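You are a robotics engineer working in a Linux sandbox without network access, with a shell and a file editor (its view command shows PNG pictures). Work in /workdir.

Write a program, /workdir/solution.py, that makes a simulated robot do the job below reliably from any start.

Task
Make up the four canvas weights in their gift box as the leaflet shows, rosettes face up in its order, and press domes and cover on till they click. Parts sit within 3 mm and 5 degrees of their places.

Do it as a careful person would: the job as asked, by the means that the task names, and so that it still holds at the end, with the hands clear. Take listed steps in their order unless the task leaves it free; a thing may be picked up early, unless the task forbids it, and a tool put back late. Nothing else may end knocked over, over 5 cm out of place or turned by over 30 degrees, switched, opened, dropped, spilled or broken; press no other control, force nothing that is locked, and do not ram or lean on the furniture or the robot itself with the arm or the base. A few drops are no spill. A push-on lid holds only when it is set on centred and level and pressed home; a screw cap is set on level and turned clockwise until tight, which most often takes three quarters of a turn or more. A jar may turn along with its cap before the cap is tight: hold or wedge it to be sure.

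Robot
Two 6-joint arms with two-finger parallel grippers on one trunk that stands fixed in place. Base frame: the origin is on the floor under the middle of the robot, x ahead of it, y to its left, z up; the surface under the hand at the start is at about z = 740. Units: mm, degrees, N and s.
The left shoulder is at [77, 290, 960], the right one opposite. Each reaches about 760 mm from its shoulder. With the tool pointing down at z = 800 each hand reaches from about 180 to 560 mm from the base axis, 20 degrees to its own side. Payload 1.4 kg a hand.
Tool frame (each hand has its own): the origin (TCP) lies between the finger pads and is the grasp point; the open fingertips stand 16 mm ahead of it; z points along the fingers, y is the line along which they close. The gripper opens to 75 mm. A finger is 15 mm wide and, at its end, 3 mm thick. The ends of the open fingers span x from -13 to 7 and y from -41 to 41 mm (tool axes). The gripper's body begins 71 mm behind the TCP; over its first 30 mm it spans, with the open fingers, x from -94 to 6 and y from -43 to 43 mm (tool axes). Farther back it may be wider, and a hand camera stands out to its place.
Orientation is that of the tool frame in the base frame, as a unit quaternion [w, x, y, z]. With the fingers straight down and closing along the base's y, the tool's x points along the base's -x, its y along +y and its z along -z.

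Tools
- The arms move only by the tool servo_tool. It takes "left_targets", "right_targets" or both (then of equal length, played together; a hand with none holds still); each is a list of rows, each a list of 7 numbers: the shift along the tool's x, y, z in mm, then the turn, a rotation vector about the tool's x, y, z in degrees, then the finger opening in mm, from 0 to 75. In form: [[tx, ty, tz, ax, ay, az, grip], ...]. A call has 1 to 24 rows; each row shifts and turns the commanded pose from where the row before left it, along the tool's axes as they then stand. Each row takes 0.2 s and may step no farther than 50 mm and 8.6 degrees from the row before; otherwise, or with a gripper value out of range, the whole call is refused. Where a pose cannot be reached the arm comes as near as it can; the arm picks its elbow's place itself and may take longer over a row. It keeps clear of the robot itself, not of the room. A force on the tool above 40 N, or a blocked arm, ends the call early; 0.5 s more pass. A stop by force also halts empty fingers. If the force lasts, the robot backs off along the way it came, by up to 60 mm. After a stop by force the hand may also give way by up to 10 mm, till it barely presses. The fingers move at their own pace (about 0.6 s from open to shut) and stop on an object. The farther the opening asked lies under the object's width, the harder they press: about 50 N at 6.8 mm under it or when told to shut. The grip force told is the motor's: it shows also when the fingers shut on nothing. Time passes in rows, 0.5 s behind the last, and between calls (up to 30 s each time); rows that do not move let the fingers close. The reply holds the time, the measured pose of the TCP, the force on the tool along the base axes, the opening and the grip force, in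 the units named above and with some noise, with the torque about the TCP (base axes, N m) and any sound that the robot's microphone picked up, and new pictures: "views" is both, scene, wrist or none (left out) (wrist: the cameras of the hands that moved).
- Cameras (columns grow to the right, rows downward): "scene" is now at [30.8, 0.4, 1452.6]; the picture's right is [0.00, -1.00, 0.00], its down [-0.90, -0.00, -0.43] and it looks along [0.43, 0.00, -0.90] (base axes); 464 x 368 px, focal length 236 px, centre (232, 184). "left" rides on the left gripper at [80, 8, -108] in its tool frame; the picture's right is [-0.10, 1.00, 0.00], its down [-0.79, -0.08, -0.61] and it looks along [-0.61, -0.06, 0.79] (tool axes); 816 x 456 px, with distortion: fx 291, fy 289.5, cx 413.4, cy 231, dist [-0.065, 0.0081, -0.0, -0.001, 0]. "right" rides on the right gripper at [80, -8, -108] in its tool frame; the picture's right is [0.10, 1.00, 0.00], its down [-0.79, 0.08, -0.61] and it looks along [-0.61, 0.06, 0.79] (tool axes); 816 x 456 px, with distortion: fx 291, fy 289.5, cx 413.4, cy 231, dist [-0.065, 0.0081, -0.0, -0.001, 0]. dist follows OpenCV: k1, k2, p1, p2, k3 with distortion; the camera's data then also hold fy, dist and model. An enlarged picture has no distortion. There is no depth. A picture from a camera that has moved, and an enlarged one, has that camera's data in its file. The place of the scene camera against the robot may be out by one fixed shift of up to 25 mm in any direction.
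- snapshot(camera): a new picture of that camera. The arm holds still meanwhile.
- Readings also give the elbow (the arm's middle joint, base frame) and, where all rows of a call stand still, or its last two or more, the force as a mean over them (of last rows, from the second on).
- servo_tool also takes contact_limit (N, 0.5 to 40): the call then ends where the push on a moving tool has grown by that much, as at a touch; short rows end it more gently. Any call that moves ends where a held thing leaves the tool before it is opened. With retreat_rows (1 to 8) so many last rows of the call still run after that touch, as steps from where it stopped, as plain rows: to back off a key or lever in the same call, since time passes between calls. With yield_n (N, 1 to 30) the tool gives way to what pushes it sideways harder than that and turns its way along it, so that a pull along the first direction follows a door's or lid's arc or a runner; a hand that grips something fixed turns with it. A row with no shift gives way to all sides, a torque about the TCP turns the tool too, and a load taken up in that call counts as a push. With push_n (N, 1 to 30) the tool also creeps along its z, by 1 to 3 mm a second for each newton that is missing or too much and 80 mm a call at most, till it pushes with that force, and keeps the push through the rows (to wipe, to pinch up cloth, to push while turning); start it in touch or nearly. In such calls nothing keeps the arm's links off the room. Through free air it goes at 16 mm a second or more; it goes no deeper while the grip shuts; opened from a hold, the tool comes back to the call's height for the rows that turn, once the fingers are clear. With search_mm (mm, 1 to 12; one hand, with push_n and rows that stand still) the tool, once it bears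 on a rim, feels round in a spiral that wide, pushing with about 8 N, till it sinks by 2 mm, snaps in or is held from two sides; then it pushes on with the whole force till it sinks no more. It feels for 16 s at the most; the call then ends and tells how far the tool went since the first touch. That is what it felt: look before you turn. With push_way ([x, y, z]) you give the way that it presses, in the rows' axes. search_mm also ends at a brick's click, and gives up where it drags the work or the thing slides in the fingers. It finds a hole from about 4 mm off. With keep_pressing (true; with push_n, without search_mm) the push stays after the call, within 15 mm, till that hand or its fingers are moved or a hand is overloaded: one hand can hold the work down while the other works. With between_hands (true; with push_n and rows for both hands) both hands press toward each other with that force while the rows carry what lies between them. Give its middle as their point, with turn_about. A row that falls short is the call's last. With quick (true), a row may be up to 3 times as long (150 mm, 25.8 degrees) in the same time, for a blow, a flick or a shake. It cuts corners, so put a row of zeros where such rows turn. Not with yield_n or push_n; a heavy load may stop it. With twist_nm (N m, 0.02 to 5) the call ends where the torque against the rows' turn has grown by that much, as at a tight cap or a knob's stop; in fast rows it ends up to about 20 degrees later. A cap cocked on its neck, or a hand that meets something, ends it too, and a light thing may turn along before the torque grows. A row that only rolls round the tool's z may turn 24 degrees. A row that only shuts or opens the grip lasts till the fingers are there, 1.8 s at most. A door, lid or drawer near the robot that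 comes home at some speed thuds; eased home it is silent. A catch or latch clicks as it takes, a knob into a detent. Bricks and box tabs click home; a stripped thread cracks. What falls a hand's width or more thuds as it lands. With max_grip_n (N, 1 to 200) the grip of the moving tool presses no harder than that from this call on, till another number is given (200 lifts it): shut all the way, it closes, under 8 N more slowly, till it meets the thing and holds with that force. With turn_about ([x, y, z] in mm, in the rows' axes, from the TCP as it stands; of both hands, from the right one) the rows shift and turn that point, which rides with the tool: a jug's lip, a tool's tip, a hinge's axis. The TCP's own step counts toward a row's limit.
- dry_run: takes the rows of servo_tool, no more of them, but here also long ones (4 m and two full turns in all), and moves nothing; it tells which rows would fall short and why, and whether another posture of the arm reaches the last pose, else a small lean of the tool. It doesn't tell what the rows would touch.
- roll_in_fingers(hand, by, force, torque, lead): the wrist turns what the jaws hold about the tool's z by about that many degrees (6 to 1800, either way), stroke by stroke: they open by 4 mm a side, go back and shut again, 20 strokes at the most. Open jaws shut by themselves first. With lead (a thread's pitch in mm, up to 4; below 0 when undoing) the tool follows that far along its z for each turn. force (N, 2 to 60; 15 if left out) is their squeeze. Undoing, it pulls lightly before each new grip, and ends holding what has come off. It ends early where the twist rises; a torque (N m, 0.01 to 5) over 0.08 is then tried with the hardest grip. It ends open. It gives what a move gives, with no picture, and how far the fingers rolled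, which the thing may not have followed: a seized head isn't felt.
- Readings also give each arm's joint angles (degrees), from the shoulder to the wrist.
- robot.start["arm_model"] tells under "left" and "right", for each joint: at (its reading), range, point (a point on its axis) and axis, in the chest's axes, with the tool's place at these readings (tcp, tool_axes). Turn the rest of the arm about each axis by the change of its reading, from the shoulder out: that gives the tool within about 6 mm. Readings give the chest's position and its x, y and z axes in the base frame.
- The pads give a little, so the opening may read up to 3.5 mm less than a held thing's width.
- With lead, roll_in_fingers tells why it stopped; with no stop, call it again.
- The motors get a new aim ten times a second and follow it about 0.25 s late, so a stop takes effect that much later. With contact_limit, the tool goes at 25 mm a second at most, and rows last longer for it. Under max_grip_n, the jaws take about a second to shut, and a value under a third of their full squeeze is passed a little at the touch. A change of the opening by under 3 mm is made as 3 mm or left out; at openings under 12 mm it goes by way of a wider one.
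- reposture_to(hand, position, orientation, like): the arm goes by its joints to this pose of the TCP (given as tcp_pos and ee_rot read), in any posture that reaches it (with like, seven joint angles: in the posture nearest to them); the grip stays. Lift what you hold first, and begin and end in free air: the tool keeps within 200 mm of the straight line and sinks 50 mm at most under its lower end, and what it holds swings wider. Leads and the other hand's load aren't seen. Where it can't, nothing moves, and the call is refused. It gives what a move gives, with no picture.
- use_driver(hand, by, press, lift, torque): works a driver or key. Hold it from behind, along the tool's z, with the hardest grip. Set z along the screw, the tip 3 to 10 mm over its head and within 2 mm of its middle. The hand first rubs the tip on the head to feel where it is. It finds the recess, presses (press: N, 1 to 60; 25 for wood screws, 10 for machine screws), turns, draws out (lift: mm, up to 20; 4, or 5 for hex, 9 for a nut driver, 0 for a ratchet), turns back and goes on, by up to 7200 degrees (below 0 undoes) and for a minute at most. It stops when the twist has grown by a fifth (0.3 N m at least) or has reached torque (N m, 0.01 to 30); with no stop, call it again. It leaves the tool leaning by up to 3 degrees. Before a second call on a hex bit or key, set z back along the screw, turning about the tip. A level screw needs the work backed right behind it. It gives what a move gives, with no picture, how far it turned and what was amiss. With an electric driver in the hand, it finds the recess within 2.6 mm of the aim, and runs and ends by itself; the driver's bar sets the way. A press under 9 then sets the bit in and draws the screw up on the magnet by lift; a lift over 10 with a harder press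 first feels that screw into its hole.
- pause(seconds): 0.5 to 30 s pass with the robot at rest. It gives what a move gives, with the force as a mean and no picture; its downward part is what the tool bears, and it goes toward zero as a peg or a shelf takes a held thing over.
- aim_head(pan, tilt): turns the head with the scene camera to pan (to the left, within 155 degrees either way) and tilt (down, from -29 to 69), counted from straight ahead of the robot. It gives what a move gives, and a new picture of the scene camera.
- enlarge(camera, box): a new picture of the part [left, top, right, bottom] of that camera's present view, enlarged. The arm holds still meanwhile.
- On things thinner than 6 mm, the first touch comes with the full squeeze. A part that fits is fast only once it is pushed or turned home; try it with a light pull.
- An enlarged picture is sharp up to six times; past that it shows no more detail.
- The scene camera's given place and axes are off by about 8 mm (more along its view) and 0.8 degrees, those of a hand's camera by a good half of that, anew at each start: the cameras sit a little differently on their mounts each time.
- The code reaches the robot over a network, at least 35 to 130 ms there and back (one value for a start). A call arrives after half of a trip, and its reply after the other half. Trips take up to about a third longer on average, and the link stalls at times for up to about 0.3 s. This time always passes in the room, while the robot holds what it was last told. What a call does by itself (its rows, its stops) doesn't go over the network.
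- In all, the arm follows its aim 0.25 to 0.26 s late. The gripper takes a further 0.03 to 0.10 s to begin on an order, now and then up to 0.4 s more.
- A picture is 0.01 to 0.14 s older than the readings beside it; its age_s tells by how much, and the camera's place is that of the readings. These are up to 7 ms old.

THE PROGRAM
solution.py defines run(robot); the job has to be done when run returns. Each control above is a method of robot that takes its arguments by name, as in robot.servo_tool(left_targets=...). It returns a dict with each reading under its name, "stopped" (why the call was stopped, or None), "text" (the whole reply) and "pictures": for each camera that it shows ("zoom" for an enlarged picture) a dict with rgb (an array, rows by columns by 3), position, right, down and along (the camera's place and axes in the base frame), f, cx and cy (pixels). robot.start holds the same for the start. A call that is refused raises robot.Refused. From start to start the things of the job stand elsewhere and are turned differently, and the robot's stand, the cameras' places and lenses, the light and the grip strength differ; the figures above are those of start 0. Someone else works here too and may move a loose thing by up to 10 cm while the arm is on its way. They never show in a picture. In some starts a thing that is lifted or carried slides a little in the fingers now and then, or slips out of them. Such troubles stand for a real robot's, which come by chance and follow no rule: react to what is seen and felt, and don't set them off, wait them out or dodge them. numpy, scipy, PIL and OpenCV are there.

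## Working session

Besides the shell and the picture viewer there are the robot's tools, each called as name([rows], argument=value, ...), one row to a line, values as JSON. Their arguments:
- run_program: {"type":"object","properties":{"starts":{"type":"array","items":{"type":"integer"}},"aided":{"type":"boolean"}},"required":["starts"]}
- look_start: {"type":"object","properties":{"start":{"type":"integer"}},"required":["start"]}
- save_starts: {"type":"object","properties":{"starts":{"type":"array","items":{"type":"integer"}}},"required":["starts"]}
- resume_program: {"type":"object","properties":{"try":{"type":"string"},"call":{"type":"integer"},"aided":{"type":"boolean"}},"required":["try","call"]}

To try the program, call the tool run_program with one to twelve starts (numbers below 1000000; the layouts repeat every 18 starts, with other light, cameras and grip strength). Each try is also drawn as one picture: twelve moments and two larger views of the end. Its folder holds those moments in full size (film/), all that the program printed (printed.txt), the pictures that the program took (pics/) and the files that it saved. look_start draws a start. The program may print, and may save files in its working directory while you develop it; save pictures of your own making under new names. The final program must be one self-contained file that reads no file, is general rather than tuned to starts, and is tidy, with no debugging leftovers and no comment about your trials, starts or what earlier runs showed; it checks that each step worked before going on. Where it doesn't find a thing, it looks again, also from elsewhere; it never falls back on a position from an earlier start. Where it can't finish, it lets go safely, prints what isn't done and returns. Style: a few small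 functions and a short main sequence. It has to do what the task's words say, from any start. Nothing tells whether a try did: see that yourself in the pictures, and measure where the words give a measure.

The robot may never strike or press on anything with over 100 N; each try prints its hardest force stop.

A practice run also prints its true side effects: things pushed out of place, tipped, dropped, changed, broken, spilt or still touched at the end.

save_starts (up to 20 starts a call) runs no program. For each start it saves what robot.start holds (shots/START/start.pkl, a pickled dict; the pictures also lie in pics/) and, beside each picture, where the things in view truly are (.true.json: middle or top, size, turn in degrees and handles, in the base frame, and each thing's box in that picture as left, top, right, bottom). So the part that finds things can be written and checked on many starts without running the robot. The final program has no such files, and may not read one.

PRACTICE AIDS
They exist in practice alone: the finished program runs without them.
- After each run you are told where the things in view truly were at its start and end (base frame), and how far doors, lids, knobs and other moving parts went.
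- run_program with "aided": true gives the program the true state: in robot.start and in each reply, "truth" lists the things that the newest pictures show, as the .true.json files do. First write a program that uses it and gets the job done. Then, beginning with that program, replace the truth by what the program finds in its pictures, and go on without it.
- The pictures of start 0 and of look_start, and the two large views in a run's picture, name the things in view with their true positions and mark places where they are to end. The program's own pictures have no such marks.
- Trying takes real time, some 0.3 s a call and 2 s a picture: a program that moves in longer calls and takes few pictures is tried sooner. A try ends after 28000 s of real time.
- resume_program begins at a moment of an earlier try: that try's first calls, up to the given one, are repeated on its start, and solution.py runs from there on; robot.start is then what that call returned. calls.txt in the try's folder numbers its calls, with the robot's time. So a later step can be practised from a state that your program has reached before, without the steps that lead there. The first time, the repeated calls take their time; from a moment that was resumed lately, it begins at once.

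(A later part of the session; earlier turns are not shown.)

```bash
cd /workdir && cat src/e_find.py src/f_table.py
```

```text
# ---------------------------------------------------------------- finding things

class Map(View):
    """Views from one place, redrawn as seen straight down at a pixel a millimetre."""

    def __init__(self, views, low, high):
        x, y = np.meshgrid(np.arange(low[0], high[0]), np.arange(high[1], low[1], -1))
        self.ground = np.dstack([x, y, np.full(x.shape, TABLE)]).astype(np.float32)
        total, count = 0, 0
        for view in views:
            pixels = view.project(self.ground)
            shown = sample(view.free, pixels) > 0.99
            blurred = cv2.GaussianBlur(view.image, (0, 0), 0.35 * view.scale(self.ground.mean((0, 1))))
            total, count = total + sample(blurred, pixels) * shown[..., None], count + shown
        eye = views[0].T[:3, 3]
        super().__init__(dict(rgb=total / np.maximum(count, 1)[..., None], position=eye, right=(1, 0, 0), down=(0, -1, 0),
                              along=(0, 0, -1), f=eye[2] - TABLE, cx=eye[0] - low[0], cy=high[1] - eye[1]))
        self.free = cv2.erode(np.float32(count > 0), np.ones((5, 5)))
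        self.field = edge_field(self.image, 0.8) * self.free[..., None]
        self.white = self.table_colour() if views[0].white is None else views[0].white

    def layer(self, image, z):
        """An image of this map, for things at height z."""
        return sample(image, self.project(self.ground + np.float32(UP * z)))

    def share(self, name, inner, outer, z):
        """For each place, the share of a ring round it that has this tint."""
        r = np.hypot(*np.mgrid[-outer:outer + 1, -outer:outer + 1])
        ring = np.float32((r >= inner) & (r <= outer))
        tinted, shown = (cv2.filter2D(self.layer(mask, z), -1, ring / ring.sum(), borderType=0)
                         for mask in (self.tint(name), self.free))
        return tinted / np.maximum(shown, 0.6)

    def votes(self, shape, z=0.0, yaws=(0,), pitch=1):
        """For each place, how well the shape's edges are borne out there, and at which yaw."""
        heights = np.round(shape.points[:, 2] / 2) * 2 if np.ptp(shape.points[:, 2]) < 50 else np.round(shape.points[:, 2] / 12) * 12
        layers = {h: cv2.blur(self.layer(self.field, z + h), (2 * pitch - 1,) * 2)[::pitch, ::pitch] for h in set(heights)}
        reach = int(norm(shape.points[:, :2], axis=1).max() / pitch) + 2
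        scores = []
        for yaw in yaws:
            spin = pose(turn=UP * yaw)
            cells = np.round(apply(spin, shape.points)[:, :2] * [1, -1] / pitch).astype(int) + reach
            ways = doubled(apply(spin, shape.tangents)[:, 1::-1]) / len(cells)
            score = 0
            for (h, layer), part in product(layers.items(), (0, 1)):
                kernel = np.zeros((2 * reach + 1,) * 2, np.float32)
                np.add.at(kernel, tuple(cells[heights == h, ::-1].T), ways[heights == h, part])
                score = score + cv2.filter2D(layer[..., part], -1, kernel, borderType=0)
            scores.append(score)
        return [cv2.resize(np.float32(a), tuple(self.size), interpolation=cv2.INTER_NEAREST)
                for a in (np.max(scores, 0), np.array(yaws)[np.argmax(scores, 0)])]

    def peaks(self, score, least, z=0.0, yaws=None):
        """(score, pose) of each peak of a score, best first."""
        score, found = score.copy(), []
        while score.max() > least and len(found) < 8:
            row, column = np.unravel_index(score.argmax(), score.shape)
            found.append((score.max(), pose(self.ground[row, column] + UP * z, UP * (0 if yaws is None else yaws[row, column]))))
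            cv2.circle(score, (int(column), int(row)), 28, 0, -1)
        return found

    def local(self, T):
        """The map's places in the frame of T."""
        return apply(inv(level(T)), self.ground).transpose(2, 0, 1)


def find_round(chart, name, z):
    """For each place on the chart, how much it looks like a round part whose foot is z above the table."""
    if name in COLOURS:
        rim = chart.share(name, 11, 18, z + 4) - chart.share(name, 23, 27, z + 4) / 2
        return rim * np.clip(chart.share("pale", 0, 9, z + 5) * 6, 0, 1)
    if name == "shell":
        score = chart.share("purple", 0, 23, z + 12)
    elif name == "slug":
        plain = np.minimum(chart.share("grey", 0, 12, z + 12), 1 - 4 * chart.share("gold", 16, 26, z + 6))
        score = chart.votes(SLUG, z)[0] * np.clip(plain * 1.3, 0, 1)
    else:
        ring = chart.share("gold", 19, 26, z + 6) - chart.share("gold", 0, 13, z + 6) - chart.share("gold", 33, 38, z + 6)
        score = chart.votes(DOME, z)[0].clip(0) * np.clip(ring * 3, 0, 1)
    return score * (chart.share("grey", 32, 38, 0) > 0.3)


def likeness(view, name, T):
    """How much of a part's own colour the view shows where the part would be; a slug is known by what it hides."""
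    tint, radius, z = {"shell": ("purple", 17, 20), "slug": ("purple", 13, 12), "dome": ("gold", 23.5, 10.5)}.get(name, (name, 17.3, 4))
    points = apply(T, circle(radius, z)[:, :3])
    if name == "dome":
        points = points[np.argsort(norm(points - view.T[:3, 3], axis=1))[:30]]
    return abs((name == "slug") - view.tinted(tint, points))


def find_box(chart):
    """The box's pose, its long axis either way round."""
    mask = cv2.morphologyEx(chart.layer(chart.tint("navy"), 12), cv2.MORPH_OPEN, np.ones((3, 3)))
    mask = cv2.morphologyEx(np.uint8(mask > 0.5), cv2.MORPH_CLOSE, np.ones((5, 5)))
    for contour in sorted(cv2.findContours(mask, cv2.RETR_EXTERNAL, cv2.CHAIN_APPROX_SIMPLE)[0], key=cv2.contourArea)[::-1]:
        (column, row), (length, width), angle = cv2.minAreaRect(contour)
        if 205 < max(length, width) < 270 and 45 < min(length, width) < 85:
            return pose(chart.ground[int(row), int(column)], UP * (-angle if length > width else 90 - angle))
    return None


# ---------------------------------------------------------------- what lies on the table

# grip, leeway: height of the fingertips above the foot and how far it may be out; seat: height of the foot in the box;
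# rim: how far above its seat the foot meets the part below it; floor: where the fingertips would meet that part;
# drop: height above that rim at which it is let go; proud, lean: how far it may seem to stand up and lean when it is in;
# least: lowest score that counts as a find.
Kind = namedtuple("Kind", "shape count radius height grip leeway seat rim floor drop proud lean least")
KINDS = {**dict.fromkeys(COLOURS, Kind(DISC, 1, 18.5, 6, -1.5, 0.8, 26, 4, 30, 1.8, 2.2, 4.5, 0.7)),
         "shell": Kind(SHELL, 4, 24, 20, 4.5, 1.5, 10, 6, 16, 1.8, 2, 4.5, 0.75),
         "dome": Kind(DOME, 4, 24, 18.5, 2.5, 1.2, 26, 4, 27, 1.8, 3, 4.5, 0.45),
         "slug": Kind(SLUG, 4, 15, 12, 3.5, 1.2, 14, 11, 30, 1.8, 4, 9, 0.25),
         "cover": Kind(COVER, 1, 30, COVER_SIZE[2], 45, 2, 8, 8, 16, 1, 6, 4.5, 0.38)}
Plan = namedtuple("Plan", "cost arm tilt azimuth")
TILTS = (0, 10, -12, 20, -24, 28, 35, 41)
STAND = 14.0
GRIP = 20
CARRY = TABLE + 62


class Part:
    def __init__(self, name, T):
        self.name, self.kind, self.T = name, KINDS[name], T

    def askew(self):
        return lean_of(self.T) > 6

    def block(self):
        """The room that it takes: half its length and width, a rounding beyond these, and its height."""
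        half, radius = (np.array(COVER_SIZE[:2]) / 2, 0) if self.name == "cover" else ((0, 0), self.kind.radius)
        return half, radius, self.kind.height


class Table:
    """Where the box, the leaflet and the loose parts are, what is in the box, and where a part was sought in vain."""

    def __init__(self, robot):
        self.robot = robot
        self.head = View(robot.aim_head(pan=0, tilt=60)["pictures"]["scene"])
        self.correction = np.eye(4)
        self.box = self.box_seen = self.leaflet = self.chart = None
        self.loose, self.placed, self.blanks, self.vacated = [], [], [], []

    def head_pictures(self):
        tiles = [np.array([x, y, TABLE]) + list(product((-165, 165), (-150, 150), (0, 20)))
                 for x in (310, 610) for y in (-405, -135, 135, 405)]
        return [self.robot.enlarge(camera="scene", box=self.head.frame(tile))["pictures"]["zoom"] for tile in tiles]

    def head_view(self):
        """The head camera's picture of the box and what is above it, its pose set right by the box."""
        corners = apply(self.box_seen, list(product((-130, 130), (-42, 42), (0, 85))))
        picture = self.robot.enlarge(camera="scene", box=self.head.frame(corners))["pictures"]["zoom"]
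        return View(picture, self.box @ inv(self.box_seen))

    def register_head(self):
        """Learns where exactly the head camera sees the box, while nothing hides it."""
        self.box_seen = inv(self.correction) @ self.box
        poses = self.box @ variations((9, 9, 0, 0, 0, 2), (1, 1, 1, 1, 1, 0.5))
        T, support = match(self.head_view(), self.assembly(), poses, (5, 5, 2, 0.1, 0.1, 1), count=1)
        note(head=support, by=twist(inv(self.box) @ T))  #D
        self.box_seen = self.box_seen @ inv(self.box) @ T

    def head_chart(self, pictures):
        return Map([View(picture, self.correction) for picture in pictures], (150, -550), (790, 550))

    def assembly(self):
        """The box with all that is in it, as one shape."""
        return joined([(BOX, np.eye(4))] + [(part.kind.shape, part.T) for part in self.placed])

    def track_box(self, view, others=()):
        """Brings the box's pose up to date from a view in which it lies near where it was."""
        shape, spread = self.assembly(), (3, 3, 2, 0.4, 0.4, 1)
        T, support = match(view, shape, self.box @ variations((4, 4, 3, 0, 0, 1), 1), spread, others, count=2)
        if support < 0.6:
            poses = T @ variations((12, 12, 3.6, 0, 0, 4), (1.2, 1.2, 1.2, 1, 1, 1))
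            T, support = match(view, shape, poses, spread, others, 1.2)
        note(box=support, moved=(T - self.box)[:3, 3])  #D
        if support < 0.45:
            raise Trouble("the box is not where it was")
        self.box = T

    def track_shell(self, view, pocket, others):
        """Measures where the shell stands in its pocket, in which it has some play."""
        shell = self.shell_in(pocket)
        if shell:
            others = [*others, *((part.kind.shape, self.box @ part.T) for part in self.placed if part is not shell)]
            T, support = fit(view, SHELL, self.box @ shell.T, (1, 1, 0.2, 0.2, 0.2, 0.01), others, (1.2, 0.8, 0.5))
            shift = (inv(self.box) @ T)[:2, 3] - (pocket, 0)
            note(shell=shift, s=support)  #D
            if support > 0.55 and norm(shift) < 2.5:
                shell.T[:2, 3] = shift + (pocket, 0)

    def find_leaflet(self, chart):
        score, yaws = chart.votes(LEAFLET, 0, np.arange(-30, 31, 2), 2)
        found = chart.peaks(score * (chart.ground[..., 0] > self.box[0, 3] + 60), 0.3, 0, yaws)
        self.leaflet = found[0][1] if found else None

    def off_leaflet(self, chart):
        if self.leaflet is None:
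            return chart.free
        x, y, _ = chart.local(self.leaflet)
        return chart.free * ((x < -5) | (abs(y) > 225 + x / 3))

    def find_parts(self, chart, names=KINDS):
        """The missing parts that the chart shows outside the box."""
        x, y, _ = chart.local(self.box)
        vacant, found = self.off_leaflet(chart) * ((abs(x) > 118) | (abs(y) > 30)), []
        for name in filter(self.missing, names):
            z, yaws = STAND * (name in COLOURS), None
            if name == "cover":
                chart.field *= cv2.erode(vacant, np.ones((15, 15)))[..., None]
                score, yaws = chart.votes(COVER, 0, np.arange(0, 180, 3), 2)
            else:
                score = find_round(chart, name, z) * vacant
                for part in self.loose + found:
                    score *= np.hypot(*chart.local(part.T)[:2]) > part.kind.radius + 10
            found += [Part(name, T) for _, T in chart.peaks(score, KINDS[name].least, z, yaws)[:self.missing(name)]]
        return found

    def clearance(self, points, without=()):
        """How far these points keep from the things on the table."""
        blocks = [(self.box, (118, 30), 0, 16)]
        blocks += [(self.box @ part.T, *part.block()) for part in self.placed if part not in without]
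        blocks += [(part.T, *part.block()) for part in self.loose if part not in without]
        gaps = []
        for T, half, radius, top in blocks:
            X = apply(inv(T), points)
            gaps.append(np.maximum(norm(np.maximum(abs(X[:, :2]) - half, 0), axis=1) - radius, 2 * (X[:, 2] - top) + 8).min())
        if self.leaflet is not None:
            x, y, z = apply(inv(self.leaflet), points).T
            gaps.append(np.maximum(0.4 * z - x, abs(y) - 225).min() - 5)
        return min(gaps, default=99)

    def cost(self, arm, goal, opening, without=()):
        """How awkward it is for the arm to come down to goal with its fingers so wide."""
        points = apply(goal, hand_points(opening))
        gap = self.clearance(points, without)
        if gap < 3 or points[-18:, 2].min() < TABLE + 15:
            return np.inf
        cost = arm.strain(goal) + 0.5 * max(0, 14 - gap)
        return cost if cost == np.inf or arm.strain(raised(goal, CARRY + 5 - goal[2, 3])) < np.inf else np.inf

    def opening(self, kind, foot):
        return min(75, 2 * kind.radius + (9 if self.on_box(foot) else 18))

    def grip_at(self, arm, tilt, kind, T, without=()):
        """The easiest way for an arm at this tilt to have its fingers round a part at T; if it leans, they close across the lean."""
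        foot = T[:3, 3]
        hosts = [part for part in self.placed if norm((self.box @ part.T)[:2, 3] - foot[:2]) < 15]
        bearing = azimuth_of(foot - arm.pivots[0])
        rolls = (-108, *range(-90, 91, 15), 108)
        if lean_of(T) > 6:
            rolls = [(azimuth_of(T[:3, 2]) - bearing + turn + 180) % 360 - 180 for turn in (-15, 0, 15, 165, 180, 195)]
        cost, roll = min((self.cost(arm, hand_pose(foot + UP * kind.grip, bearing + roll, tilt), self.opening(kind, foot),
                                    [*without, *hosts]), roll) for roll in rolls)
        return Plan(cost, arm, tilt, bearing + roll)

    def on_box(self, point):
        return (abs(apply(inv(self.box), point)[:2]) < (125, 40)).all()

    def plan(self, arms, part, foot=None, relay=np.inf):
        """The easiest grip of a part with which it can be carried to foot. One that takes it part of the way costs relay more."""
        best = Plan(np.inf, None, 0, 0)
        for tilt, arm in product(TILTS, arms):
            if best.cost < 0.1 * abs(tilt):
                break
            plan = self.grip_at(arm, tilt, part.kind, part.T, [part])
            cost = plan.cost + 0.1 * abs(tilt)
            if cost < best.cost and foot is not None:
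                cost += min(relay, self.grip_at(arm, tilt, part.kind, pose(foot), [part]).cost)
            if cost < best.cost:
                best = plan._replace(cost=cost)
        return best

    def access(self, arms, part):
        """The easiest way to bring a hand over a part in the box; the hand that is there already is preferred."""
        arms = sorted(arms, key=lambda arm: norm(arm.tip[:3, 3] - self.box[:3, 3]))
        plan = self.plan(arms[:1], part)
        if plan.cost > 6:
            other = self.plan(arms[1:], part)
            plan = other if other.cost + 6 < plan.cost else plan
        if plan.arm is None:
            raise Trouble("the box is out of reach")
        return plan

    def free_spots(self):
        """Bare places on the table, nearest to the box first."""
        bare = self.chart.share("grey", 0, 45, 0)
        spots = [np.array([x, y, TABLE]) for x, y in product(range(240, 541, 30), range(-300, 301, 30))]
        spots = [spot for spot in spots if sample(bare, self.chart.project(spot)[None, None]) > 0.95] + self.vacated
        spots = [spot for spot in spots if self.clearance(spot[None]) > 42]
        return sorted(spots, key=lambda spot: norm(spot - self.box[:3, 3]))

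    def seat(self, name, pocket):
        """Where a part belongs, in the frame of the box: in the pocket, or on the shell that stands in it."""
        shell = self.shell_in(pocket)
        return pose((*(shell.T[:2, 3] if shell else (pocket, 0)), KINDS[name].seat))

    def cover_seat(self):
        return self.box @ pose(UP * KINDS["cover"].seat)

    def over_seat(self, name, pocket):
        """Where the foot of a part first meets its seat."""
        return (self.box @ self.seat(name, pocket))[:3, 3] + UP * KINDS[name].rim

    def shell_in(self, pocket):
        return next((part for part in self.placed if part.name == "shell" and abs(part.T[0, 3] - pocket) < 10), None)

    def lying(self, name):
        return [part for part in self.loose if part.name == name]

    def missing(self, name):
        """How many parts of this name are neither known to lie loose nor in their places."""
        return max(0, KINDS[name].count - sum(part.name == name for part in self.loose + self.placed))
```

```bash
cd /workdir && cat src/g_job.py src/h_load.py
```

```text
# ---------------------------------------------------------------- getting ready

def box_on_chart(chart, shape, before=np.eye(4)):
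    """The box's pose on a chart of the head camera, the same way round as before."""
    box = find_box(chart)
    if box is None:
        raise Trouble("the box is not in sight")
    box = box @ pose(turn=UP * 180 * (box[:3, 0] @ before[:3, 0] < 0))
    poses = box @ variations((24, 24, 30, 0, 0, 2), (1.5, 1.5, 10, 1, 1, 1))
    return match(chart, shape, poses, (10, 10, 15, 0.5, 0.5, 2), step=2, count=1, reaches=(3, 2, 2, 2))[0]


def colour_order(chart, box):
    """The colours of the dots in the pockets, which are those of the leaflet's rosettes."""
    shares = [{colour: chart.tinted(colour, apply(box, circle(7, 10, x)[:, :3])) for colour in COLOURS} for x in POCKETS]
    return max(permutations(COLOURS), key=lambda order: sum(share[colour] for share, colour in zip(shares, order)))


def box_by_dots(view, box, order):
    """The box's pose from its coloured dots, in a view that may be some degrees out."""
    chart = Map([view], box[:2, 3] - 190, box[:2, 3] + 190)
    dots, pixels = [], []
    for colour, x in zip(order, POCKETS):
        for _, T in chart.peaks(chart.share(colour, 0, 12, 10) * (chart.share("navy", 17, 26, 12) > 0.4), 0.55, 10)[:1]:
            dots.append((x, 0, 10))
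            pixels.append(view.project(T[:3, 3]))
    if len(dots) < 3:
        return None

    def misses(x):
        return np.r_[(view.project(apply(box @ pose(x[:3], x[3:]), dots)) - pixels).ravel() / 3, x / (15, 15, 15, 2.5, 2.5, 2.5)]
    x = least_squares(misses, np.zeros(6), loss="soft_l1").x
    return box @ pose(x[:3], x[3:])


def lookout(arm, table, point, roll, tilt):
    """A pose well above the table from which the hand's camera faces the point, or None."""
    azimuth = azimuth_of(point - arm.pivots[0]) + roll
    for distance in (230, 280, 330):
        T = hand_pose((0, 0, 0), azimuth, tilt)
        T[:3, 3] = point + 35 * heading(azimuth) - apply(T, CAMERA + distance * np.array([-0.61, 0, 0.79]))
        T[2, 3] = max(T[2, 3], TABLE + 75)
        if arm.strain(T) < 6 and table.clearance(apply(T, hand_points(75))) > 30:
            return T
    return None


def calibrate(arm, table, order, trust):
    """Looks at the box from several sides to learn the errors of the arm's readings."""
    sights, fingers = [], False
    for roll, tilt in ((0, 10), (45, 0), (25, 25), (-25, 25), (-45, 0), (0, -10), (20, 5), (-20, 5)):
        goal = lookout(arm, table, table.box[:3, 3], roll, tilt)
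        if goal is None or fingers and len(sights) > 5:
            continue
        arm.travel(goal, TABLE + 75)
        fingers = fingers or arm.find_fingers()
        view = arm.look(apply(table.box, list(product((-160, 160), (-70, 70), (0, 16)))))
        arm.white = view.table_colour() if arm.white is None else arm.white
        box = box_by_dots(view, table.box, order) if fingers else None
        if box is None:
            continue
        poses = box @ variations((3, 3, 9, 4, 0, 0), (1.5, 1.5, 1.5, 2, 1, 1))
        box, support = match(view, BOX, poses, (20, 20, 20, 4, 4, 4), step=1.5, reaches=(3, 2, 1.5, 1, 0.7, 0.5))
        note(sup=support); show(view, [(BOX, box)], "cal")  #D
        if support > 0.6:
            sights.append((arm.q, inv(arm.tip) @ box))
            table.box = arm.calibrate(sights, table.box, trust)
    note(arm.side, off=arm.offsets, stand=twist(arm.stand), mount=twist(arm.mount), end=True)  #D
    return len(sights) > 2


def locate(table, arm, part, reach):
    """Measures a loose part that lies within reach of where it is thought to be. False if it is not there."""
    shape, others = part.kind.shape, [(table.assembly(), table.box)]
    if part.name == "cover":
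        view = arm.look(apply(part.T, COVER_BLOCK))
        poses = part.T @ variations((reach, reach, 3, 0, 0, reach / 3), (1, 1, 1, 1, 1, 0.5))
        part.T, support = match(view, shape, poses, (3, 3, 2, 0.5, 0.3, 1))
        note(sup=support, end=True); show(view, [(COVER, part.T)], "cover")  #D
        return support > 0.42
    view = arm.look(around(part.T[:3, 3], part.kind.radius + reach + 8))
    lean, T, support = 3 if part.askew() else 0.3, part.T, 0
    for drop in (0, STAND / 2, STAND) if part.name in COLOURS and reach > 5 else (0,):
        if support < 0.75:
            poses = raised(part.T, -drop) @ variations((reach, reach, min(reach, 4), 0, 0, 0), 1)
            T, support = best_of([(T, support), match(view, shape, poses, (3, 3, 1.5, lean, lean, 0.01), others)])
    looks = likeness(view, part.name, T)
    note(loc=(T - part.T)[:3, 3], z=T[2, 3] - TABLE, sup=support, looks=looks); show(view, [(shape, T)], part.name, others)  #D
    if support + 0.2 * looks > 0.65:
        part.T = T if part.askew() else level(T)
    return support + 0.2 * looks > 0.65


class Job:
    def __init__(self, robot):
        self.arms = [Arm(robot, side) for side in ("left", "right")]
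        self.table = Table(robot)
        self.order = self.load = self.heard = None

    def use(self, arm):
        """Takes every other arm out of the way."""
        for other in self.arms:
            if other is not arm:
                other.park()
        return arm

    def get_ready(self):
        """Finds the box, reads its order of colours, calibrates the arms and maps the table."""
        table = self.table
        self.use(None)
        chart = table.head_chart(table.head_pictures())
        seen = box_on_chart(chart, BOX)
        for _ in range(4):
            self.order = colour_order(chart, seen)
            note(self.order, seen[:3, 3], end=True)  #D
            table.box = level(seen, TABLE)
            table.find_leaflet(chart)
            arms = sorted(self.arms, key=lambda arm: norm(arm.pivots[0, :2] - seen[:2, 3]))
            done = all(calibrate(self.use(arm), table, self.order, trust) for arm, trust in zip(arms, (30, 0.5)))
            self.use(None)
            pictures = table.head_pictures()
            chart = table.head_chart(pictures)
            before, seen = seen, box_on_chart(chart, BOX, seen)
            if done and norm(apply(seen, BOX.points) - apply(before, BOX.points), axis=1).max() < 3:
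                table.correction = level(table.box) @ inv(level(seen))
                return self.map_table(table.head_chart(pictures))
        raise Trouble("the hands' cameras do not make out the box")

    def map_table(self, chart):
        table = self.table
        table.chart, table.loose, table.vacated = chart, [], []
        table.find_leaflet(chart)
        table.loose = [part for part in table.find_parts(chart) if sum(norm(part.T[:2, 3] - blank) < 20 for blank in table.blanks) < 2]
        table.register_head()
        note("map", " ".join("%s%d,%d" % (p.name[:2], *p.T[:2, 3]) for p in table.loose), end=True)  #D

    def survey(self):
        """Maps the table anew with the arms out of the way."""
        table = self.table
        self.use(None)
        chart = table.head_chart(table.head_pictures())
        seen = box_on_chart(chart, table.assembly(), table.box)
        note(BOX=(seen - table.box)[:3, 3])  #D
        if norm(apply(seen, BOX.points) - apply(table.box, BOX.points), axis=1).max() > 5:
            table.box = level(seen, TABLE)
        self.map_table(chart)

    def search(self, name):
        """The loose parts of this name. If none is known, the hands' cameras look over the table for one."""
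        table = self.table
        for arm, (x, y) in product(self.arms, ((330, 20), (300, 300), (560, 350), (580, 60))):
            point = np.array([x, y * arm.sign, TABLE])
            goal = None if table.lying(name) else lookout(arm, table, point, 0, 10)
            if goal is not None:
                self.use(arm).travel(goal, TABLE + 75)
                chart = Map([arm.look()], point[:2] - 220, point[:2] + 220)
                table.loose += [part for part in table.find_parts(chart, [name])
                                if locate(table, arm, part, 12) and not table.on_box(part.T[:3, 3])]
                note("SEARCH", " ".join("%s%d,%d" % (p.name[:2], *p.T[:2, 3]) for p in table.lying(name)), end=True)  #D
        if not table.lying(name):
            raise Trouble(f"no {name} part is in sight")
        return table.lying(name)

    def find_again(self, arm, part, reach):
        """Measures a loose part anew."""
        if not locate(self.table, arm, part, reach):
            self.table.blanks.append(part.T[:2, 3])
            raise Trouble(f"the {part.name} part is not where it was")

    def free_hands(self):
        """Opens fingers that have shut on nothing or lost their part. False while a part is carried."""
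        if self.load and self.load.in_fingers():
            return False
        self.load = None
        for arm in self.arms:
            if arm.opening == 0:
                arm.release()
        return True

    def persist(self, step, *details):
        """Repeats a step until it reports that its part is home. After trouble it takes stock as soon as the hands are free."""
        trouble, self.heard = None, self.snaps()
        for _ in range(14):
            try:
                if self.free_hands() and trouble:
                    self.survey()
                    trouble = None
                if step(self, *details):
                    return
            except (Trouble, self.table.robot.Refused) as error:
                note("TROUBLE", error, end=True)  #D
                trouble = error
                for arm in self.arms:
                    arm.shunned.append(arm.tip)
        raise Trouble(trouble or "a part does not get into its place")

    def snaps(self):
        return sum(arm.snaps for arm in self.arms)

    def lift(self, arm, part, holder):
        """Shuts the fingers on a part and lifts it a little."""
        arm.grip(0, GRIP)
        note(w=arm.width, end=True)  #D
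        load = holder(arm, part)
        load.check()
        self.load = load
        self.table.loose.remove(part)
        if part.name not in COLOURS:
            self.table.vacated.append(np.r_[part.T[:2, 3], TABLE])
        arm.glide(raised(arm.tip, 15), step=5)
        load.check()

    def let_go(self):
        arm, self.load = self.load.arm, None
        arm.release()


# ---------------------------------------------------------------- holding and pressing

class Load:
    """A round part between the fingers; held is its pose in the frame of the fingertips."""

    def __init__(self, arm, part):
        self.arm, self.part, self.tries = arm, part, 0
        T = inv(arm.tip) @ part.T
        self.held = pose(T[:3, 3] * (1, 0, 1), (0, np.degrees(np.arctan2(T[0, 2], T[2, 2])), 0))

    @property
    def T(self):
        return self.arm.tip @ self.held

    @property
    def tilt(self):
        """The tilt of the hand at which the part is level."""
        return np.degrees(np.arctan2(self.held[2, 0], -self.held[2, 2]))

    def hand(self, T):
        """The pose of the fingertips that puts the part at T."""
        return T @ inv(self.held)

    def overhang(self):
        """How far the fingertips reach below the part's foot."""
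        return -apply(inv(self.held), [(-6, 0, 0), (6, 0, 0)])[:, 2].min()

    def shapes(self):
        return [(self.part.kind.shape, self.T)]

    def in_fingers(self):
        return abs(self.arm.width + 1 - 2 * self.part.kind.radius) < 3.5

    def check(self):
        if not self.in_fingers():
            raise Trouble(f"the {self.part.name} part is not in the fingers")

    def measure(self, view=None):
        """Measures how the part sits between the fingers."""
        self.check()
        shape = self.part.kind.shape
        view = view or self.arm.look(around(self.T[:3, 3], 40, 10, 25))
        best = (self.T, 0.0)
        for reach in ((3, 1, 4, 0, 6, 0), (14, 0, 14, 0, 42, 0)):
            if best[1] < 0.7:
                poses = self.T @ variations(reach, (1, 1, 1, 1, 3, 1))
                best = best_of([best, match(view, shape, poses, (2, 0.4, 2, 0.4, 3, 0.01), count=5)])
        note(held=twist(inv(self.T) @ best[0])[[0, 1, 2, 4]], sup=best[1])  #D
        if best[1] < 0.4:
            show(view, [(shape, best[0])], "lost")  #D
            raise Trouble(f"the {self.part.name} part cannot be made out in the fingers")
        self.held = inv(self.arm.tip) @ best[0]


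def touch(arm, goal):
    """Sets the fingertips lightly on something."""
    arm.grip(12)
    arm.settle(raised(goal, 6), (1.5, 2.5))
    arm.lean_on([raised(goal, 3), goal, goal], 4)


def rub(arm, goal, way):
    """Slides what lies under the fingertips along this way."""
    touch(arm, goal)
    arm.lean_on([pose(way * share) @ goal for share in (0.3, 0.6, 0.9, 1.2, 1.4, 1.4)], 4)
    note("rub", way, arm.tip[:3, 3] - goal[:3, 3], arm.force, end=True)  #D
    arm.rise(20)


def press_home(arm, goal):
    """Presses on a part harder and harder until it clicks."""
    snaps = arm.snaps
    touch(arm, goal)
    for force in range(8, 33, 3):
        if arm.snaps == snaps:
            arm.lean_on([goal] * 3, force)
            note(force, arm.force[2])  #D
    note(arm.tip[:3, 3] - goal[:3, 3], end=True)  #D
    arm.lean_on([goal] * 2, 2)
    arm.glide(raised(goal, 25), step=8)
    return arm.snaps > snaps
```

```bash
cd /workdir && cat src/i_round.py src/j_cover.py src/k_main.py; cat xdev.py
```

```text
# ---------------------------------------------------------------- shells, slugs, discs and domes

def install(job, name, pocket):
    """One go at getting a round part into its place. True once it is seen to sit there."""
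    table = job.table
    if not job.load and table.missing(name):
        if confirm(job, name, pocket):
            table.placed.append(Part(name, table.seat(name, pocket)))
            return True
        if table.missing(name):
            job.survey()
    if not job.load:
        fetch(job, name, pocket)
    deliver(job, pocket)


def fetch(job, name, pocket):
    """Picks up a part of this name: one that has gone astray on the box, else the one that lies toward the pocket."""
    table, goal = job.table, job.table.over_seat(name, pocket)
    parts = sorted(job.search(name), key=lambda part: part.T[1, 3])
    parts = [part for part in parts if table.on_box(part.T[:3, 3])] or parts
    rank = sum(table.over_seat(name, x)[1] < goal[1] for x in POCKETS if x > pocket)
    part = parts[min(rank, len(parts) - 1)]
    plan = table.plan(job.arms, part, goal, relay=15)
    note("==", name, pocket, plan.arm and plan.arm.side, plan.cost, plan.tilt, int(plan.azimuth), end=True)  #D
    if plan.arm is None:
        raise Trouble(f"the {name} part is out of reach")
    pick(job, plan, part)


def pick(job, plan, part):
    """Grips a part and lifts it."""
    table, arm, kind = job.table, job.use(plan.arm), part.kind

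    def hand(height):
        return hand_pose(part.T[:3, 3] + UP * height, plan.azimuth, plan.tilt)
    on_box = table.on_box(part.T[:3, 3])
    floor = table.box[2, 3] + kind.floor if on_box else TABLE
    dip = 5.5 * np.sin(np.radians(abs(plan.tilt)))
    grip = max(kind.grip + dip / 2, floor + 0.5 + dip - part.T[2, 3])
    arm.opening = table.opening(kind, part.T[:3, 3])
    arm.travel(hand(kind.height + 20), CARRY)
    job.find_again(arm, part, 5 if on_box else 18)
    arm.settle(hand(kind.height + 6), (3, 3))
    for _ in range(3):
        arm.settle(hand(grip), (1.5, kind.leeway))
        job.find_again(arm, part, 3)
        miss = (arm.tip - hand(grip))[:3, 3]
        if norm(miss[:2]) < 2.5 and abs(miss[2]) < kind.leeway + 0.4:
            break
    if norm(miss[:2]) > 4 or abs(miss[2]) > kind.leeway + 1.2:
        raise Trouble(f"the fingers do not get round the {part.name} part")
    note(miss=miss)  #D
    job.lift(arm, part, Load)
    job.load.measure()


def deliver(job, pocket):
    """Lets the carried part into its seat, or sets it down where it can be gripped better."""
    load, table = job.load, job.table
    part, kind, arm = load.part, load.part.kind, job.use(load.arm)
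    plan = table.grip_at(arm, load.tilt, kind, pose(table.over_seat(part.name, pocket)))
    load.tries += 1
    if plan.cost > 15 or load.tries > 2 or load.overhang() > 6:
        return set_down(job, table.over_seat(part.name, pocket))

    def place(height):
        """The pose of the part at this height over the rim of its seat, or as low as the fingertips allow."""
        lowest = kind.floor + 1 + load.overhang() - kind.seat - kind.rim
        return pose(table.over_seat(part.name, pocket) + UP * max(height, lowest), UP * plan.azimuth)
    arm.travel(load.hand(place(18)), CARRY)
    for attempt in range(9):
        view = arm.look(around(place(0)[:3, 3], 50, 15, 25))
        load.measure(view)
        table.track_box(view, load.shapes())
        table.track_shell(view, pocket, load.shapes())
        miss = (load.T - place(kind.drop))[:3, 3]
        note(miss=miss, end=True); show(view, load.shapes() + [(table.assembly(), table.box)], "lower")  #D
        if norm(miss[:2]) < 0.8 + 0.1 * attempt and miss[2] < 0.6 + 0.2 * attempt:
            return job.let_go()
        centred = norm(miss[:2]) < 2 and miss[2] < 7
        if not arm.settle(load.hand(place(kind.drop if centred else 1.8)), (0.7, 0.8), [load.held[:3, 3]]):
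            note("BLOCKED")  #D
            arm.rise(7)
    raise Trouble(f"the {part.name} part does not come to rest over its seat")


def set_down(job, goal=None):
    """Puts the carried part on a bare place from which it can be brought to goal."""
    load, table, options = job.load, job.table, []
    tilt = np.clip(load.tilt, min(TILTS), max(TILTS))
    for spot in table.free_spots():
        plan = table.grip_at(load.arm, tilt, load.part.kind, pose(spot))
        if plan.cost < np.inf:
            onward = 0 if goal is None else table.plan(job.arms, Part(load.part.name, pose(spot)), goal).cost
            options.append((plan.cost + min(onward, 50), *spot, plan.azimuth))
        if options and (min(options)[0] < 2 or len(options) > 10):
            break
    if not options:
        raise Trouble(f"there is no room to set the {load.part.name} part down")
    _, *spot, azimuth = min(options)
    note("== down", np.array(spot), min(options)[0], end=True)  #D
    hand = hand_pose(spot, azimuth, tilt)
    hand[:3, 3] += spot - (hand @ load.held)[:3, 3]
    lowest = apply(hand, [*apply(load.held, load.part.kind.shape.points), (-6, 0, 0), (6, 0, 0)])[:, 2].min()
    hand = raised(hand, TABLE + 1 - lowest)
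    load.arm.travel(raised(hand, 12), CARRY)
    load.arm.settle(hand, (3, 1.2))
    load.check()
    table.loose.append(Part(load.part.name, pose(spot)))
    job.let_go()


def confirm(job, name, pocket):
    """Sees to it that a part lying at its seat sits home in it. False if there is none, or if it has to be gripped anew."""
    table, kind = job.table, KINDS[name]
    plan = table.access(job.arms, Part(name, pose(table.over_seat(name, pocket))))
    arm = job.use(plan.arm)

    def hand(T, height=0):
        return hand_pose(apply(T, UP * kind.height) + UP * height, plan.azimuth, plan.tilt)
    for attempt in range(3):
        arm.opening = 75
        above = hand(table.box @ table.seat(name, pocket), 24)
        arm.travel(above, above[2, 3] if norm(arm.tip[:2, 3] - above[:2, 3]) < 20 else CARRY)
        T = inspect(table, arm, name, pocket)
        if T is None:
            return False
        seat = table.box @ table.seat(name, pocket)
        astray = inv(seat) @ T
        if name == "dome" and job.snaps() > job.heard:
            return True
        way = heading(azimuth_of((seat - T)[:3, 3]))
        if norm(astray[:2, 3]) < 2.5 and astray[2, 3] < kind.proud and lean_of(astray) < kind.lean:
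            if name != "dome" or press_home(arm, hand(T)):
                return True
        elif attempt == 2 or norm(astray[:2, 3]) > 6:
            break
        elif name == "slug" and attempt == 1:
            press_home(arm, pose(-7 * way) @ hand(T, 1))
        else:
            rub(arm, pose(-19 * way * (name == "shell")) @ hand(T), way * (3 + norm(astray[:2, 3])))
    table.loose.append(Part(name, T))
    return False


def inspect(table, arm, name, pocket):
    """The pose of the part that lies in or by this seat, or None."""
    view = arm.look(around(table.over_seat(name, pocket), 50, 15, 25))
    table.track_box(view, [(KINDS[name].shape, table.box @ table.seat(name, pocket))])
    return part_at_seat(view, name, table.box @ table.seat(name, pocket), [(table.assembly(), table.box)])


def part_at_seat(view, name, seat, others):
    """The pose of a part of this name that the view shows in the seat, else caught on its rim, else near it; or None."""
    shape, rim, spread = KINDS[name].shape, KINDS[name].rim, (2, 2, 2, 4, 4, 0.01)
    above = raised(seat, 0.75 * rim)
    caught = above @ variations((8, 8, 0.6 * rim, 12, 12, 0), (1, 1, 0.2 * rim, 6, 6, 1))
    if name == "slug":
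        shape, spread = SLUG_FACE, (0.7, 0.7, 0.5, 3, 3, 0.01)
        caught = np.array([seat @ pose(11 * UP, 19 * heading(azimuth)) @ pose(-6 * UP) for azimuth in range(0, 360, 5)])
    best = (0.0, None)
    for poses, step, doubt, enough in ((seat @ variations((1, 1, 0, 0, 0, 0), 1), 1, 0, 2), (caught, 1, 0.07, 1.75),
                                       (above @ variations((18, 18, 6, 32, 32, 0), (1.5, 1.5, 2, 8, 8, 1)), 1.5, 0.14, 1.45)):
        if best[0] > enough:
            break
        T, support = match(view, shape, poses, spread, others, step, 6 if doubt else 1)
        looks = likeness(view, name, T)
        note("RES", twist(inv(seat) @ T)[:5], support, looks)  #D
        if support + looks - doubt > best[0] and support > 0.45 and looks > 0.5:
            best = (support + looks - doubt, T)
    note(end=True); show(view, [(shape, seat if best[1] is None else best[1]), others[0]], "res")  #D
    return best[1]


# ---------------------------------------------------------------- the cover

COVER_CARRY = 54


class CoverLoad(Load):
    """The cover between the fingers. If they lean sideways, it keeps its pose unless it turns square to them."""

    def __init__(self, arm, part):
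        super().__init__(arm, part)
        self.square, self.held = self.held, inv(arm.tip) @ part.T

    def in_fingers(self):
        return 56 < self.arm.width < 70

    def measure(self, views, search=False):
        self.check()
        if self.arm.width < 60.5 and abs(self.held[1, 2]) > 0.08:
            self.held = self.square
        best = fit(views, COVER, self.T, (2, 1, 1, 1, 1, 0.5), reaches=(2, 1.5, 1, 0.7, 0.5))
        if search or best[1] < 0.5:
            poses = self.T @ variations((14, 2, 6, 0, 5, 0), (1, 2, 1.5, 1, 0.5, 1))
            best = best_of([best, match(views, COVER, poses, (2, 1, 2, 1, 1, 0.5))])
        note(held=twist(inv(self.T) @ best[0]), sup=best[1]); [show(view, [(COVER, best[0])], "held") for view in views]  #D
        if best[1] < 0.35:
            raise Trouble("the cover cannot be made out in the fingers")
        self.held = inv(self.arm.tip) @ best[0]


def cover_grips():
    """(awkwardness, pose of the fingertips on the cover) for grips across it, easiest first."""
    grips = []
    for along, tilt, side in product((0, -20, 20, -40, 40), (0, 10, -10, 20, -20, 30), (0, 7, -7, 14, -14, 20, -20)):
        drop = 30 * abs(np.sin(np.radians(side)))
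        reach = drop + 18 - 0.45 * abs(side)
        middle = -np.tan(np.radians(side)) * (reach + drop) / 2
        grip = pose((along, 0, COVER_SIZE[2]), (side, 0, 0)) @ pose((0, middle, -reach), (0, 180 - tilt, 0))
        grips.append((abs(along) / 15 + abs(tilt) / 10 + (side / 7) ** 2, grip))
    return sorted(grips, key=lambda grip: grip[0])


def cover_way(arm, cover, grip, goal):
    """(cost, turn) of the easier way round in which the cover, held by this grip, is brought down to goal."""
    def cost(T):
        return arm.strain(T @ grip) + arm.strain(raised(T, COVER_CARRY) @ grip) + 0.02 * abs(azimuth_of((inv(cover) @ T)[:3, 0]))
    return min((cost(goal @ pose(turn=UP * turn)), turn) for turn in (0, 180))


def plan_cover(job, part):
    """(cost, arm, the cover's pose either way round, grip) of the easiest way to carry the cover to the box."""
    best = (np.inf, None, None, None)
    for (awkward, grip), arm, turn in product(cover_grips(), job.arms, (0, 180)):
        if awkward > best[0]:
            break
        T = part.T @ pose(turn=UP * turn)
        cost = awkward + job.table.cost(arm, T @ grip, 75, [part])
        if cost < best[0]:
            best = min(best, (cost + cover_way(arm, T, grip, job.table.cover_seat())[0], arm, T, grip), key=lambda plan: plan[0])
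    return best


def close_box(job):
    """One go at getting the cover on. True once it is seen on the box and has clicked."""
    if not job.load and job.table.missing("cover"):
        if confirm_cover(job):
            return True
        if job.table.missing("cover"):
            job.survey()
    if not job.load:
        fetch_cover(job)
    deliver_cover(job)


def fetch_cover(job):
    """Grips the cover and lifts it."""
    table, part = job.table, job.search("cover")[0]
    cost, arm, T, grip = plan_cover(job, part)
    note("== cover", arm and arm.side, cost, arm and twist(grip), end=True)  #D
    if arm is None:
        raise Trouble("the cover is out of reach")
    job.use(None)
    table.register_head()
    part.T, arm.opening, above = T, 75, T @ grip @ pose(-50 * UP)
    arm.travel(above, max(above[2, 3], TABLE + 75))
    job.find_again(arm, part, 12)
    for back, within in ((30, (1.5, 3)), (0, (1.5, 2))):
        arm.settle(part.T @ grip @ pose(-back * UP), within)
        job.find_again(arm, part, 3)
    miss = twist(inv(part.T @ grip) @ arm.tip)
    note(miss=miss)  #D
    if (abs(miss[:3]) > (15, 5, 5)).any():
        raise Trouble("the fingers do not get round the cover")
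    job.lift(arm, part, CoverLoad)


def deliver_cover(job):
    """Lowers the cover over the domes and onto the box, and lets go."""
    load, table = job.load, job.table
    arm = job.use(load.arm)
    cost, turn = cover_way(arm, load.part.T, inv(load.held), table.cover_seat())
    load.tries += 1
    if cost == np.inf or load.tries > 1:
        return put_back(job)

    def place(height):
        return table.cover_seat() @ pose(UP * height, UP * turn)

    def lower(height, within):
        """Brings the cover to this height over its seat, and tells how far its ends are then seen to be off."""
        arm.settle(load.hand(place(height)), (within, 1.5), apply(load.held, COVER_ENDS))
        view = arm.look(apply(load.T, COVER_BLOCK))
        if height > 40:
            table.track_box(view)
        load.measure([view, arm.masked(table.head_view(), FINGER_PARTS + BODY_PARTS)], search=height > 40)
        note("rel", height, twist(inv(place(0)) @ load.T), arm.force, end=True)  #D
        return apply(load.T, COVER_ENDS) - apply(place(height), COVER_ENDS)

    def centre(height, within):
        return any(norm(lower(height, within)[:, :2], axis=1).max() < within + 0.4 * attempt for attempt in range(1, 5))
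    above = load.hand(place(COVER_CARRY))
    arm.travel(above, above[2, 3])
    if centre(46, 2):
        arm.settle(load.hand(place(30)), (1.5, 2.5), apply(load.held, COVER_ENDS))
        for _ in range(3):
            if centre(12, 0.8) and lower(1, 1)[:, 2].max() < 3.5 or job.snaps() > job.heard:
                return job.let_go()
    raise Trouble("the cover does not go down on the box")


def put_back(job):
    """Returns the cover to where it was picked up."""
    load, arm = job.load, job.load.arm
    above = load.hand(raised(load.part.T, COVER_CARRY + 8))
    arm.travel(above, above[2, 3])
    arm.settle(load.hand(raised(load.part.T, 1)), (2, 1.5))
    load.check()
    job.table.loose.append(load.part)
    job.let_go()


def confirm_cover(job):
    """Presses home a cover that sits on the box. False if there is none, or if it has to be gripped anew."""
    table = job.table
    for along in (0, -70, 70):
        plan = table.access(job.arms, Part("cover", table.cover_seat() @ pose((along, 0, 0))))
        arm = job.use(plan.arm)

        def hand(height):
            return hand_pose(apply(table.cover_seat(), (along, 0, COVER_SIZE[2] + height)), plan.azimuth, plan.tilt)
        arm.opening = 75
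        arm.travel(hand(40), hand(40)[2, 3])
        T = cover_on_box(table, arm)
        if T is None:
            return False
        if job.snaps() > job.heard:
            return True
        miss = apply(T, COVER_ENDS) - apply(table.cover_seat(), COVER_ENDS)
        if norm(miss[:, :2], axis=1).max() > 3.5 or miss[:, 2].max() > KINDS["cover"].proud:
            break
        if press_home(arm, hand(1)):
            return True
    table.loose.append(Part("cover", T))
    return False


def cover_on_box(table, arm):
    """The pose of a cover that lies on the box, or None."""
    view, best = arm.look(apply(table.cover_seat(), COVER_BLOCK)), (None, 0.45)
    table.track_box(view)
    for height, reach, step, doubt in ((1, (0,) * 6, 1, 0), (4, (8, 8, 6, 8, 2, 2), (2, 1.5, 2, 4, 1, 1), 0.04),
                                       (20, (24, 24, 18, 0, 8, 8), (4, 3, 6, 1, 4, 2), 0.08)):
        if best[1] < 0.7:
            poses = raised(table.cover_seat(), height) @ variations(reach, step)
            T, support = match(view, COVER, poses, (3, 3, 3, 4, 2, 1), step=np.max(step) / 2, reaches=(2.5, 1.5, 1, 0.7, 0.5))
            note("RES", twist(inv(table.cover_seat()) @ T), support)  #D
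            best = best_of([best, (T, support - doubt)])
    note(end=True); show(view, [(COVER, table.cover_seat() if best[0] is None else best[0])], "onbox")  #D
    return best[0]


# ---------------------------------------------------------------- the job

def finish(job):
    """Sets down what is still in the fingers and takes the hands away."""
    for _ in range(2):
        try:
            if job.load and job.load.in_fingers():
                (put_back if job.load.part.name == "cover" else set_down)(job)
            return job.use(None)
        except (Trouble, job.table.robot.Refused) as trouble:
            print("While clearing the hands:", trouble)


def run(robot):
    robot = Counted(robot)  #D
    job, stages = Job(robot), ["shells", "slugs", "discs", "domes", "cover"]
    try:
        job.get_ready()
        checkpoint(job, "ready")  #D
        for names in (["shell"] * 4, ["slug"] * 4, job.order, ["dome"] * 4):
            for name, pocket in zip(names, POCKETS):
                job.persist(install, name, pocket)
            checkpoint(job, stages[0])  #D
            stages.pop(0)
        job.persist(close_box)
        print("The box is made up and closed.")
    except (Trouble, robot.Refused) as trouble:
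        print(f"Not done: {', '.join(stages)} ({trouble}).")
    finish(job)

import pickle
np.set_printoptions(precision=1,suppress=True,linewidth=200)
NSAVE=[0];DEV={};LINE=[];LOG=open('log.txt','a') if __name__!='dv' else None
TRACE=open('trace.txt','a') if LOG else None
def fmt(v):
    if isinstance(v,np.ndarray): return '['+' '.join('%.1f'%x for x in v.ravel())+']'
    if isinstance(v,(float,np.floating)): return '%.2f'%v
    return str(v)[:150]
def note(*a,end=False,**k):
    LINE.extend([fmt(x) for x in a]+['%s=%s'%(n,fmt(v)) for n,v in k.items()])
    if end:
        if LOG: LOG.write('%d| '%NSAVE[0]+' '.join(LINE)+'\n');LOG.flush()
        else: print(' '.join(LINE))
        LINE.clear()
def show(view,items,name,others=()):
    im=cv2.cvtColor(view.image.clip(0,255).astype(np.uint8),cv2.COLOR_RGB2BGR);NSAVE[0]+=1
    if not LOG: return
    pickle.dump(dict(view={k:v for k,v in view.__dict__.items() if k not in('image','free')},rgb=cv2.imencode('.jpg',im,[1,96])[1],free=cv2.imencode('.png',view.free.astype(np.uint8))[1],T=[T for _,T in items],others=[T for _,T in others]),open('v%03d_%s.pkl'%(NSAVE[0],name),'wb'))
    for k,(shape,T) in enumerate(items):
        _,u,_=outline(view,shape,T,[o for j,o in enumerate(items) if j!=k]+list(others))
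        for q in u: cv2.circle(im,(int(q[0]*16),int(q[1]*16)),10,[(0,255,0),(0,255,255),(255,255,0)][k%3],-1,cv2.LINE_AA,4)
    cv2.imwrite('v%03d_%s.jpg'%(NSAVE[0],name),im)
def loadview(f):
    d=pickle.load(open(f,'rb'));v=View.__new__(View);v.__dict__.update(d['view']);v.image=cv2.imdecode(d['rgb'],1)[...,::-1].astype(np.float32);v.free=cv2.imdecode(d['free'],0).astype(np.float32);return v,d['T'],d['others']
def extra(r): return {q[:25]:v for q,v in r.items() if not q.startswith(('left_','right_','chest','head','arm_model')) and 'joints allow' not in q and q not in('text','truth','pictures','time') and v is not None}
class Counted:
    def __init__(s,robot,n=0): s.r=robot;s.n=n;s.start=robot.start;s.Refused=robot.Refused
    def __getattr__(s,k):
        def f(**a):
            s.n+=1;r=getattr(s.r,k)(**a)
            for h in ('left','right'):
                if a.get('hand')==h: a[h+'_targets']=[[-1]*7]
                if h+'_targets' in a: TRACE.write('%d v%d %s rows%d g%.0f %s F%s w%.1f gf%.0f q%s %s\n'%(s.n,NSAVE[0],h[0],len(a[h+'_targets']),a[h+'_targets'][-1][6],r[h+'_tcp_pos'],r[h+'_force'],r[h+'_grip_width'],r[h+'_gripper_force'],r[h+'_joint angles'],extra(r) or ''));TRACE.flush()
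            return r
        return f
def checkpoint(job,label=''):
    t=job.table;n=t.robot.n
    d=dict(n=n,arms=[{k:v for k,v in a.__dict__.items() if k not in('robot','reply')} for a in job.arms],order=job.order,head=t.head.__dict__,
      table={k:v for k,v in t.__dict__.items() if k not in('robot','head','chart','loose','placed')},loose=[(p.name,p.T) for p in t.loose],placed=[(p.name,p.T) for p in t.placed])
    pickle.dump(d,open('ck%04d_%s.pkl'%(n,label),'wb'))
def restore(robot,f):
    d=pickle.load(open(f,'rb'));robot=Counted(robot,d['n']);job=Job.__new__(Job);job.arms=[];job.order=d['order'];job.robot=robot;job.load=None;job.heard=0
    for s in d['arms']: a=Arm.__new__(Arm);a.__dict__.update(s);a.robot=robot;a.snaps=0;a.shunned=[];a.reply=robot.start;a.first_read=s['first_read'] if 'first_read' in s else inv(s['lens_to_tool']);job.arms.append(a)
    t=job.table=Table.__new__(Table);t.__dict__.update(d['table']);t.robot=robot;t.head=View.__new__(View);t.head.__dict__.update(d['head']);t.chart=None;t.blanks=[];t.vacated=[]
    t.loose=[Part(*p) for p in d['loose']];t.placed=[Part(*p) for p in d['placed']];return job
```

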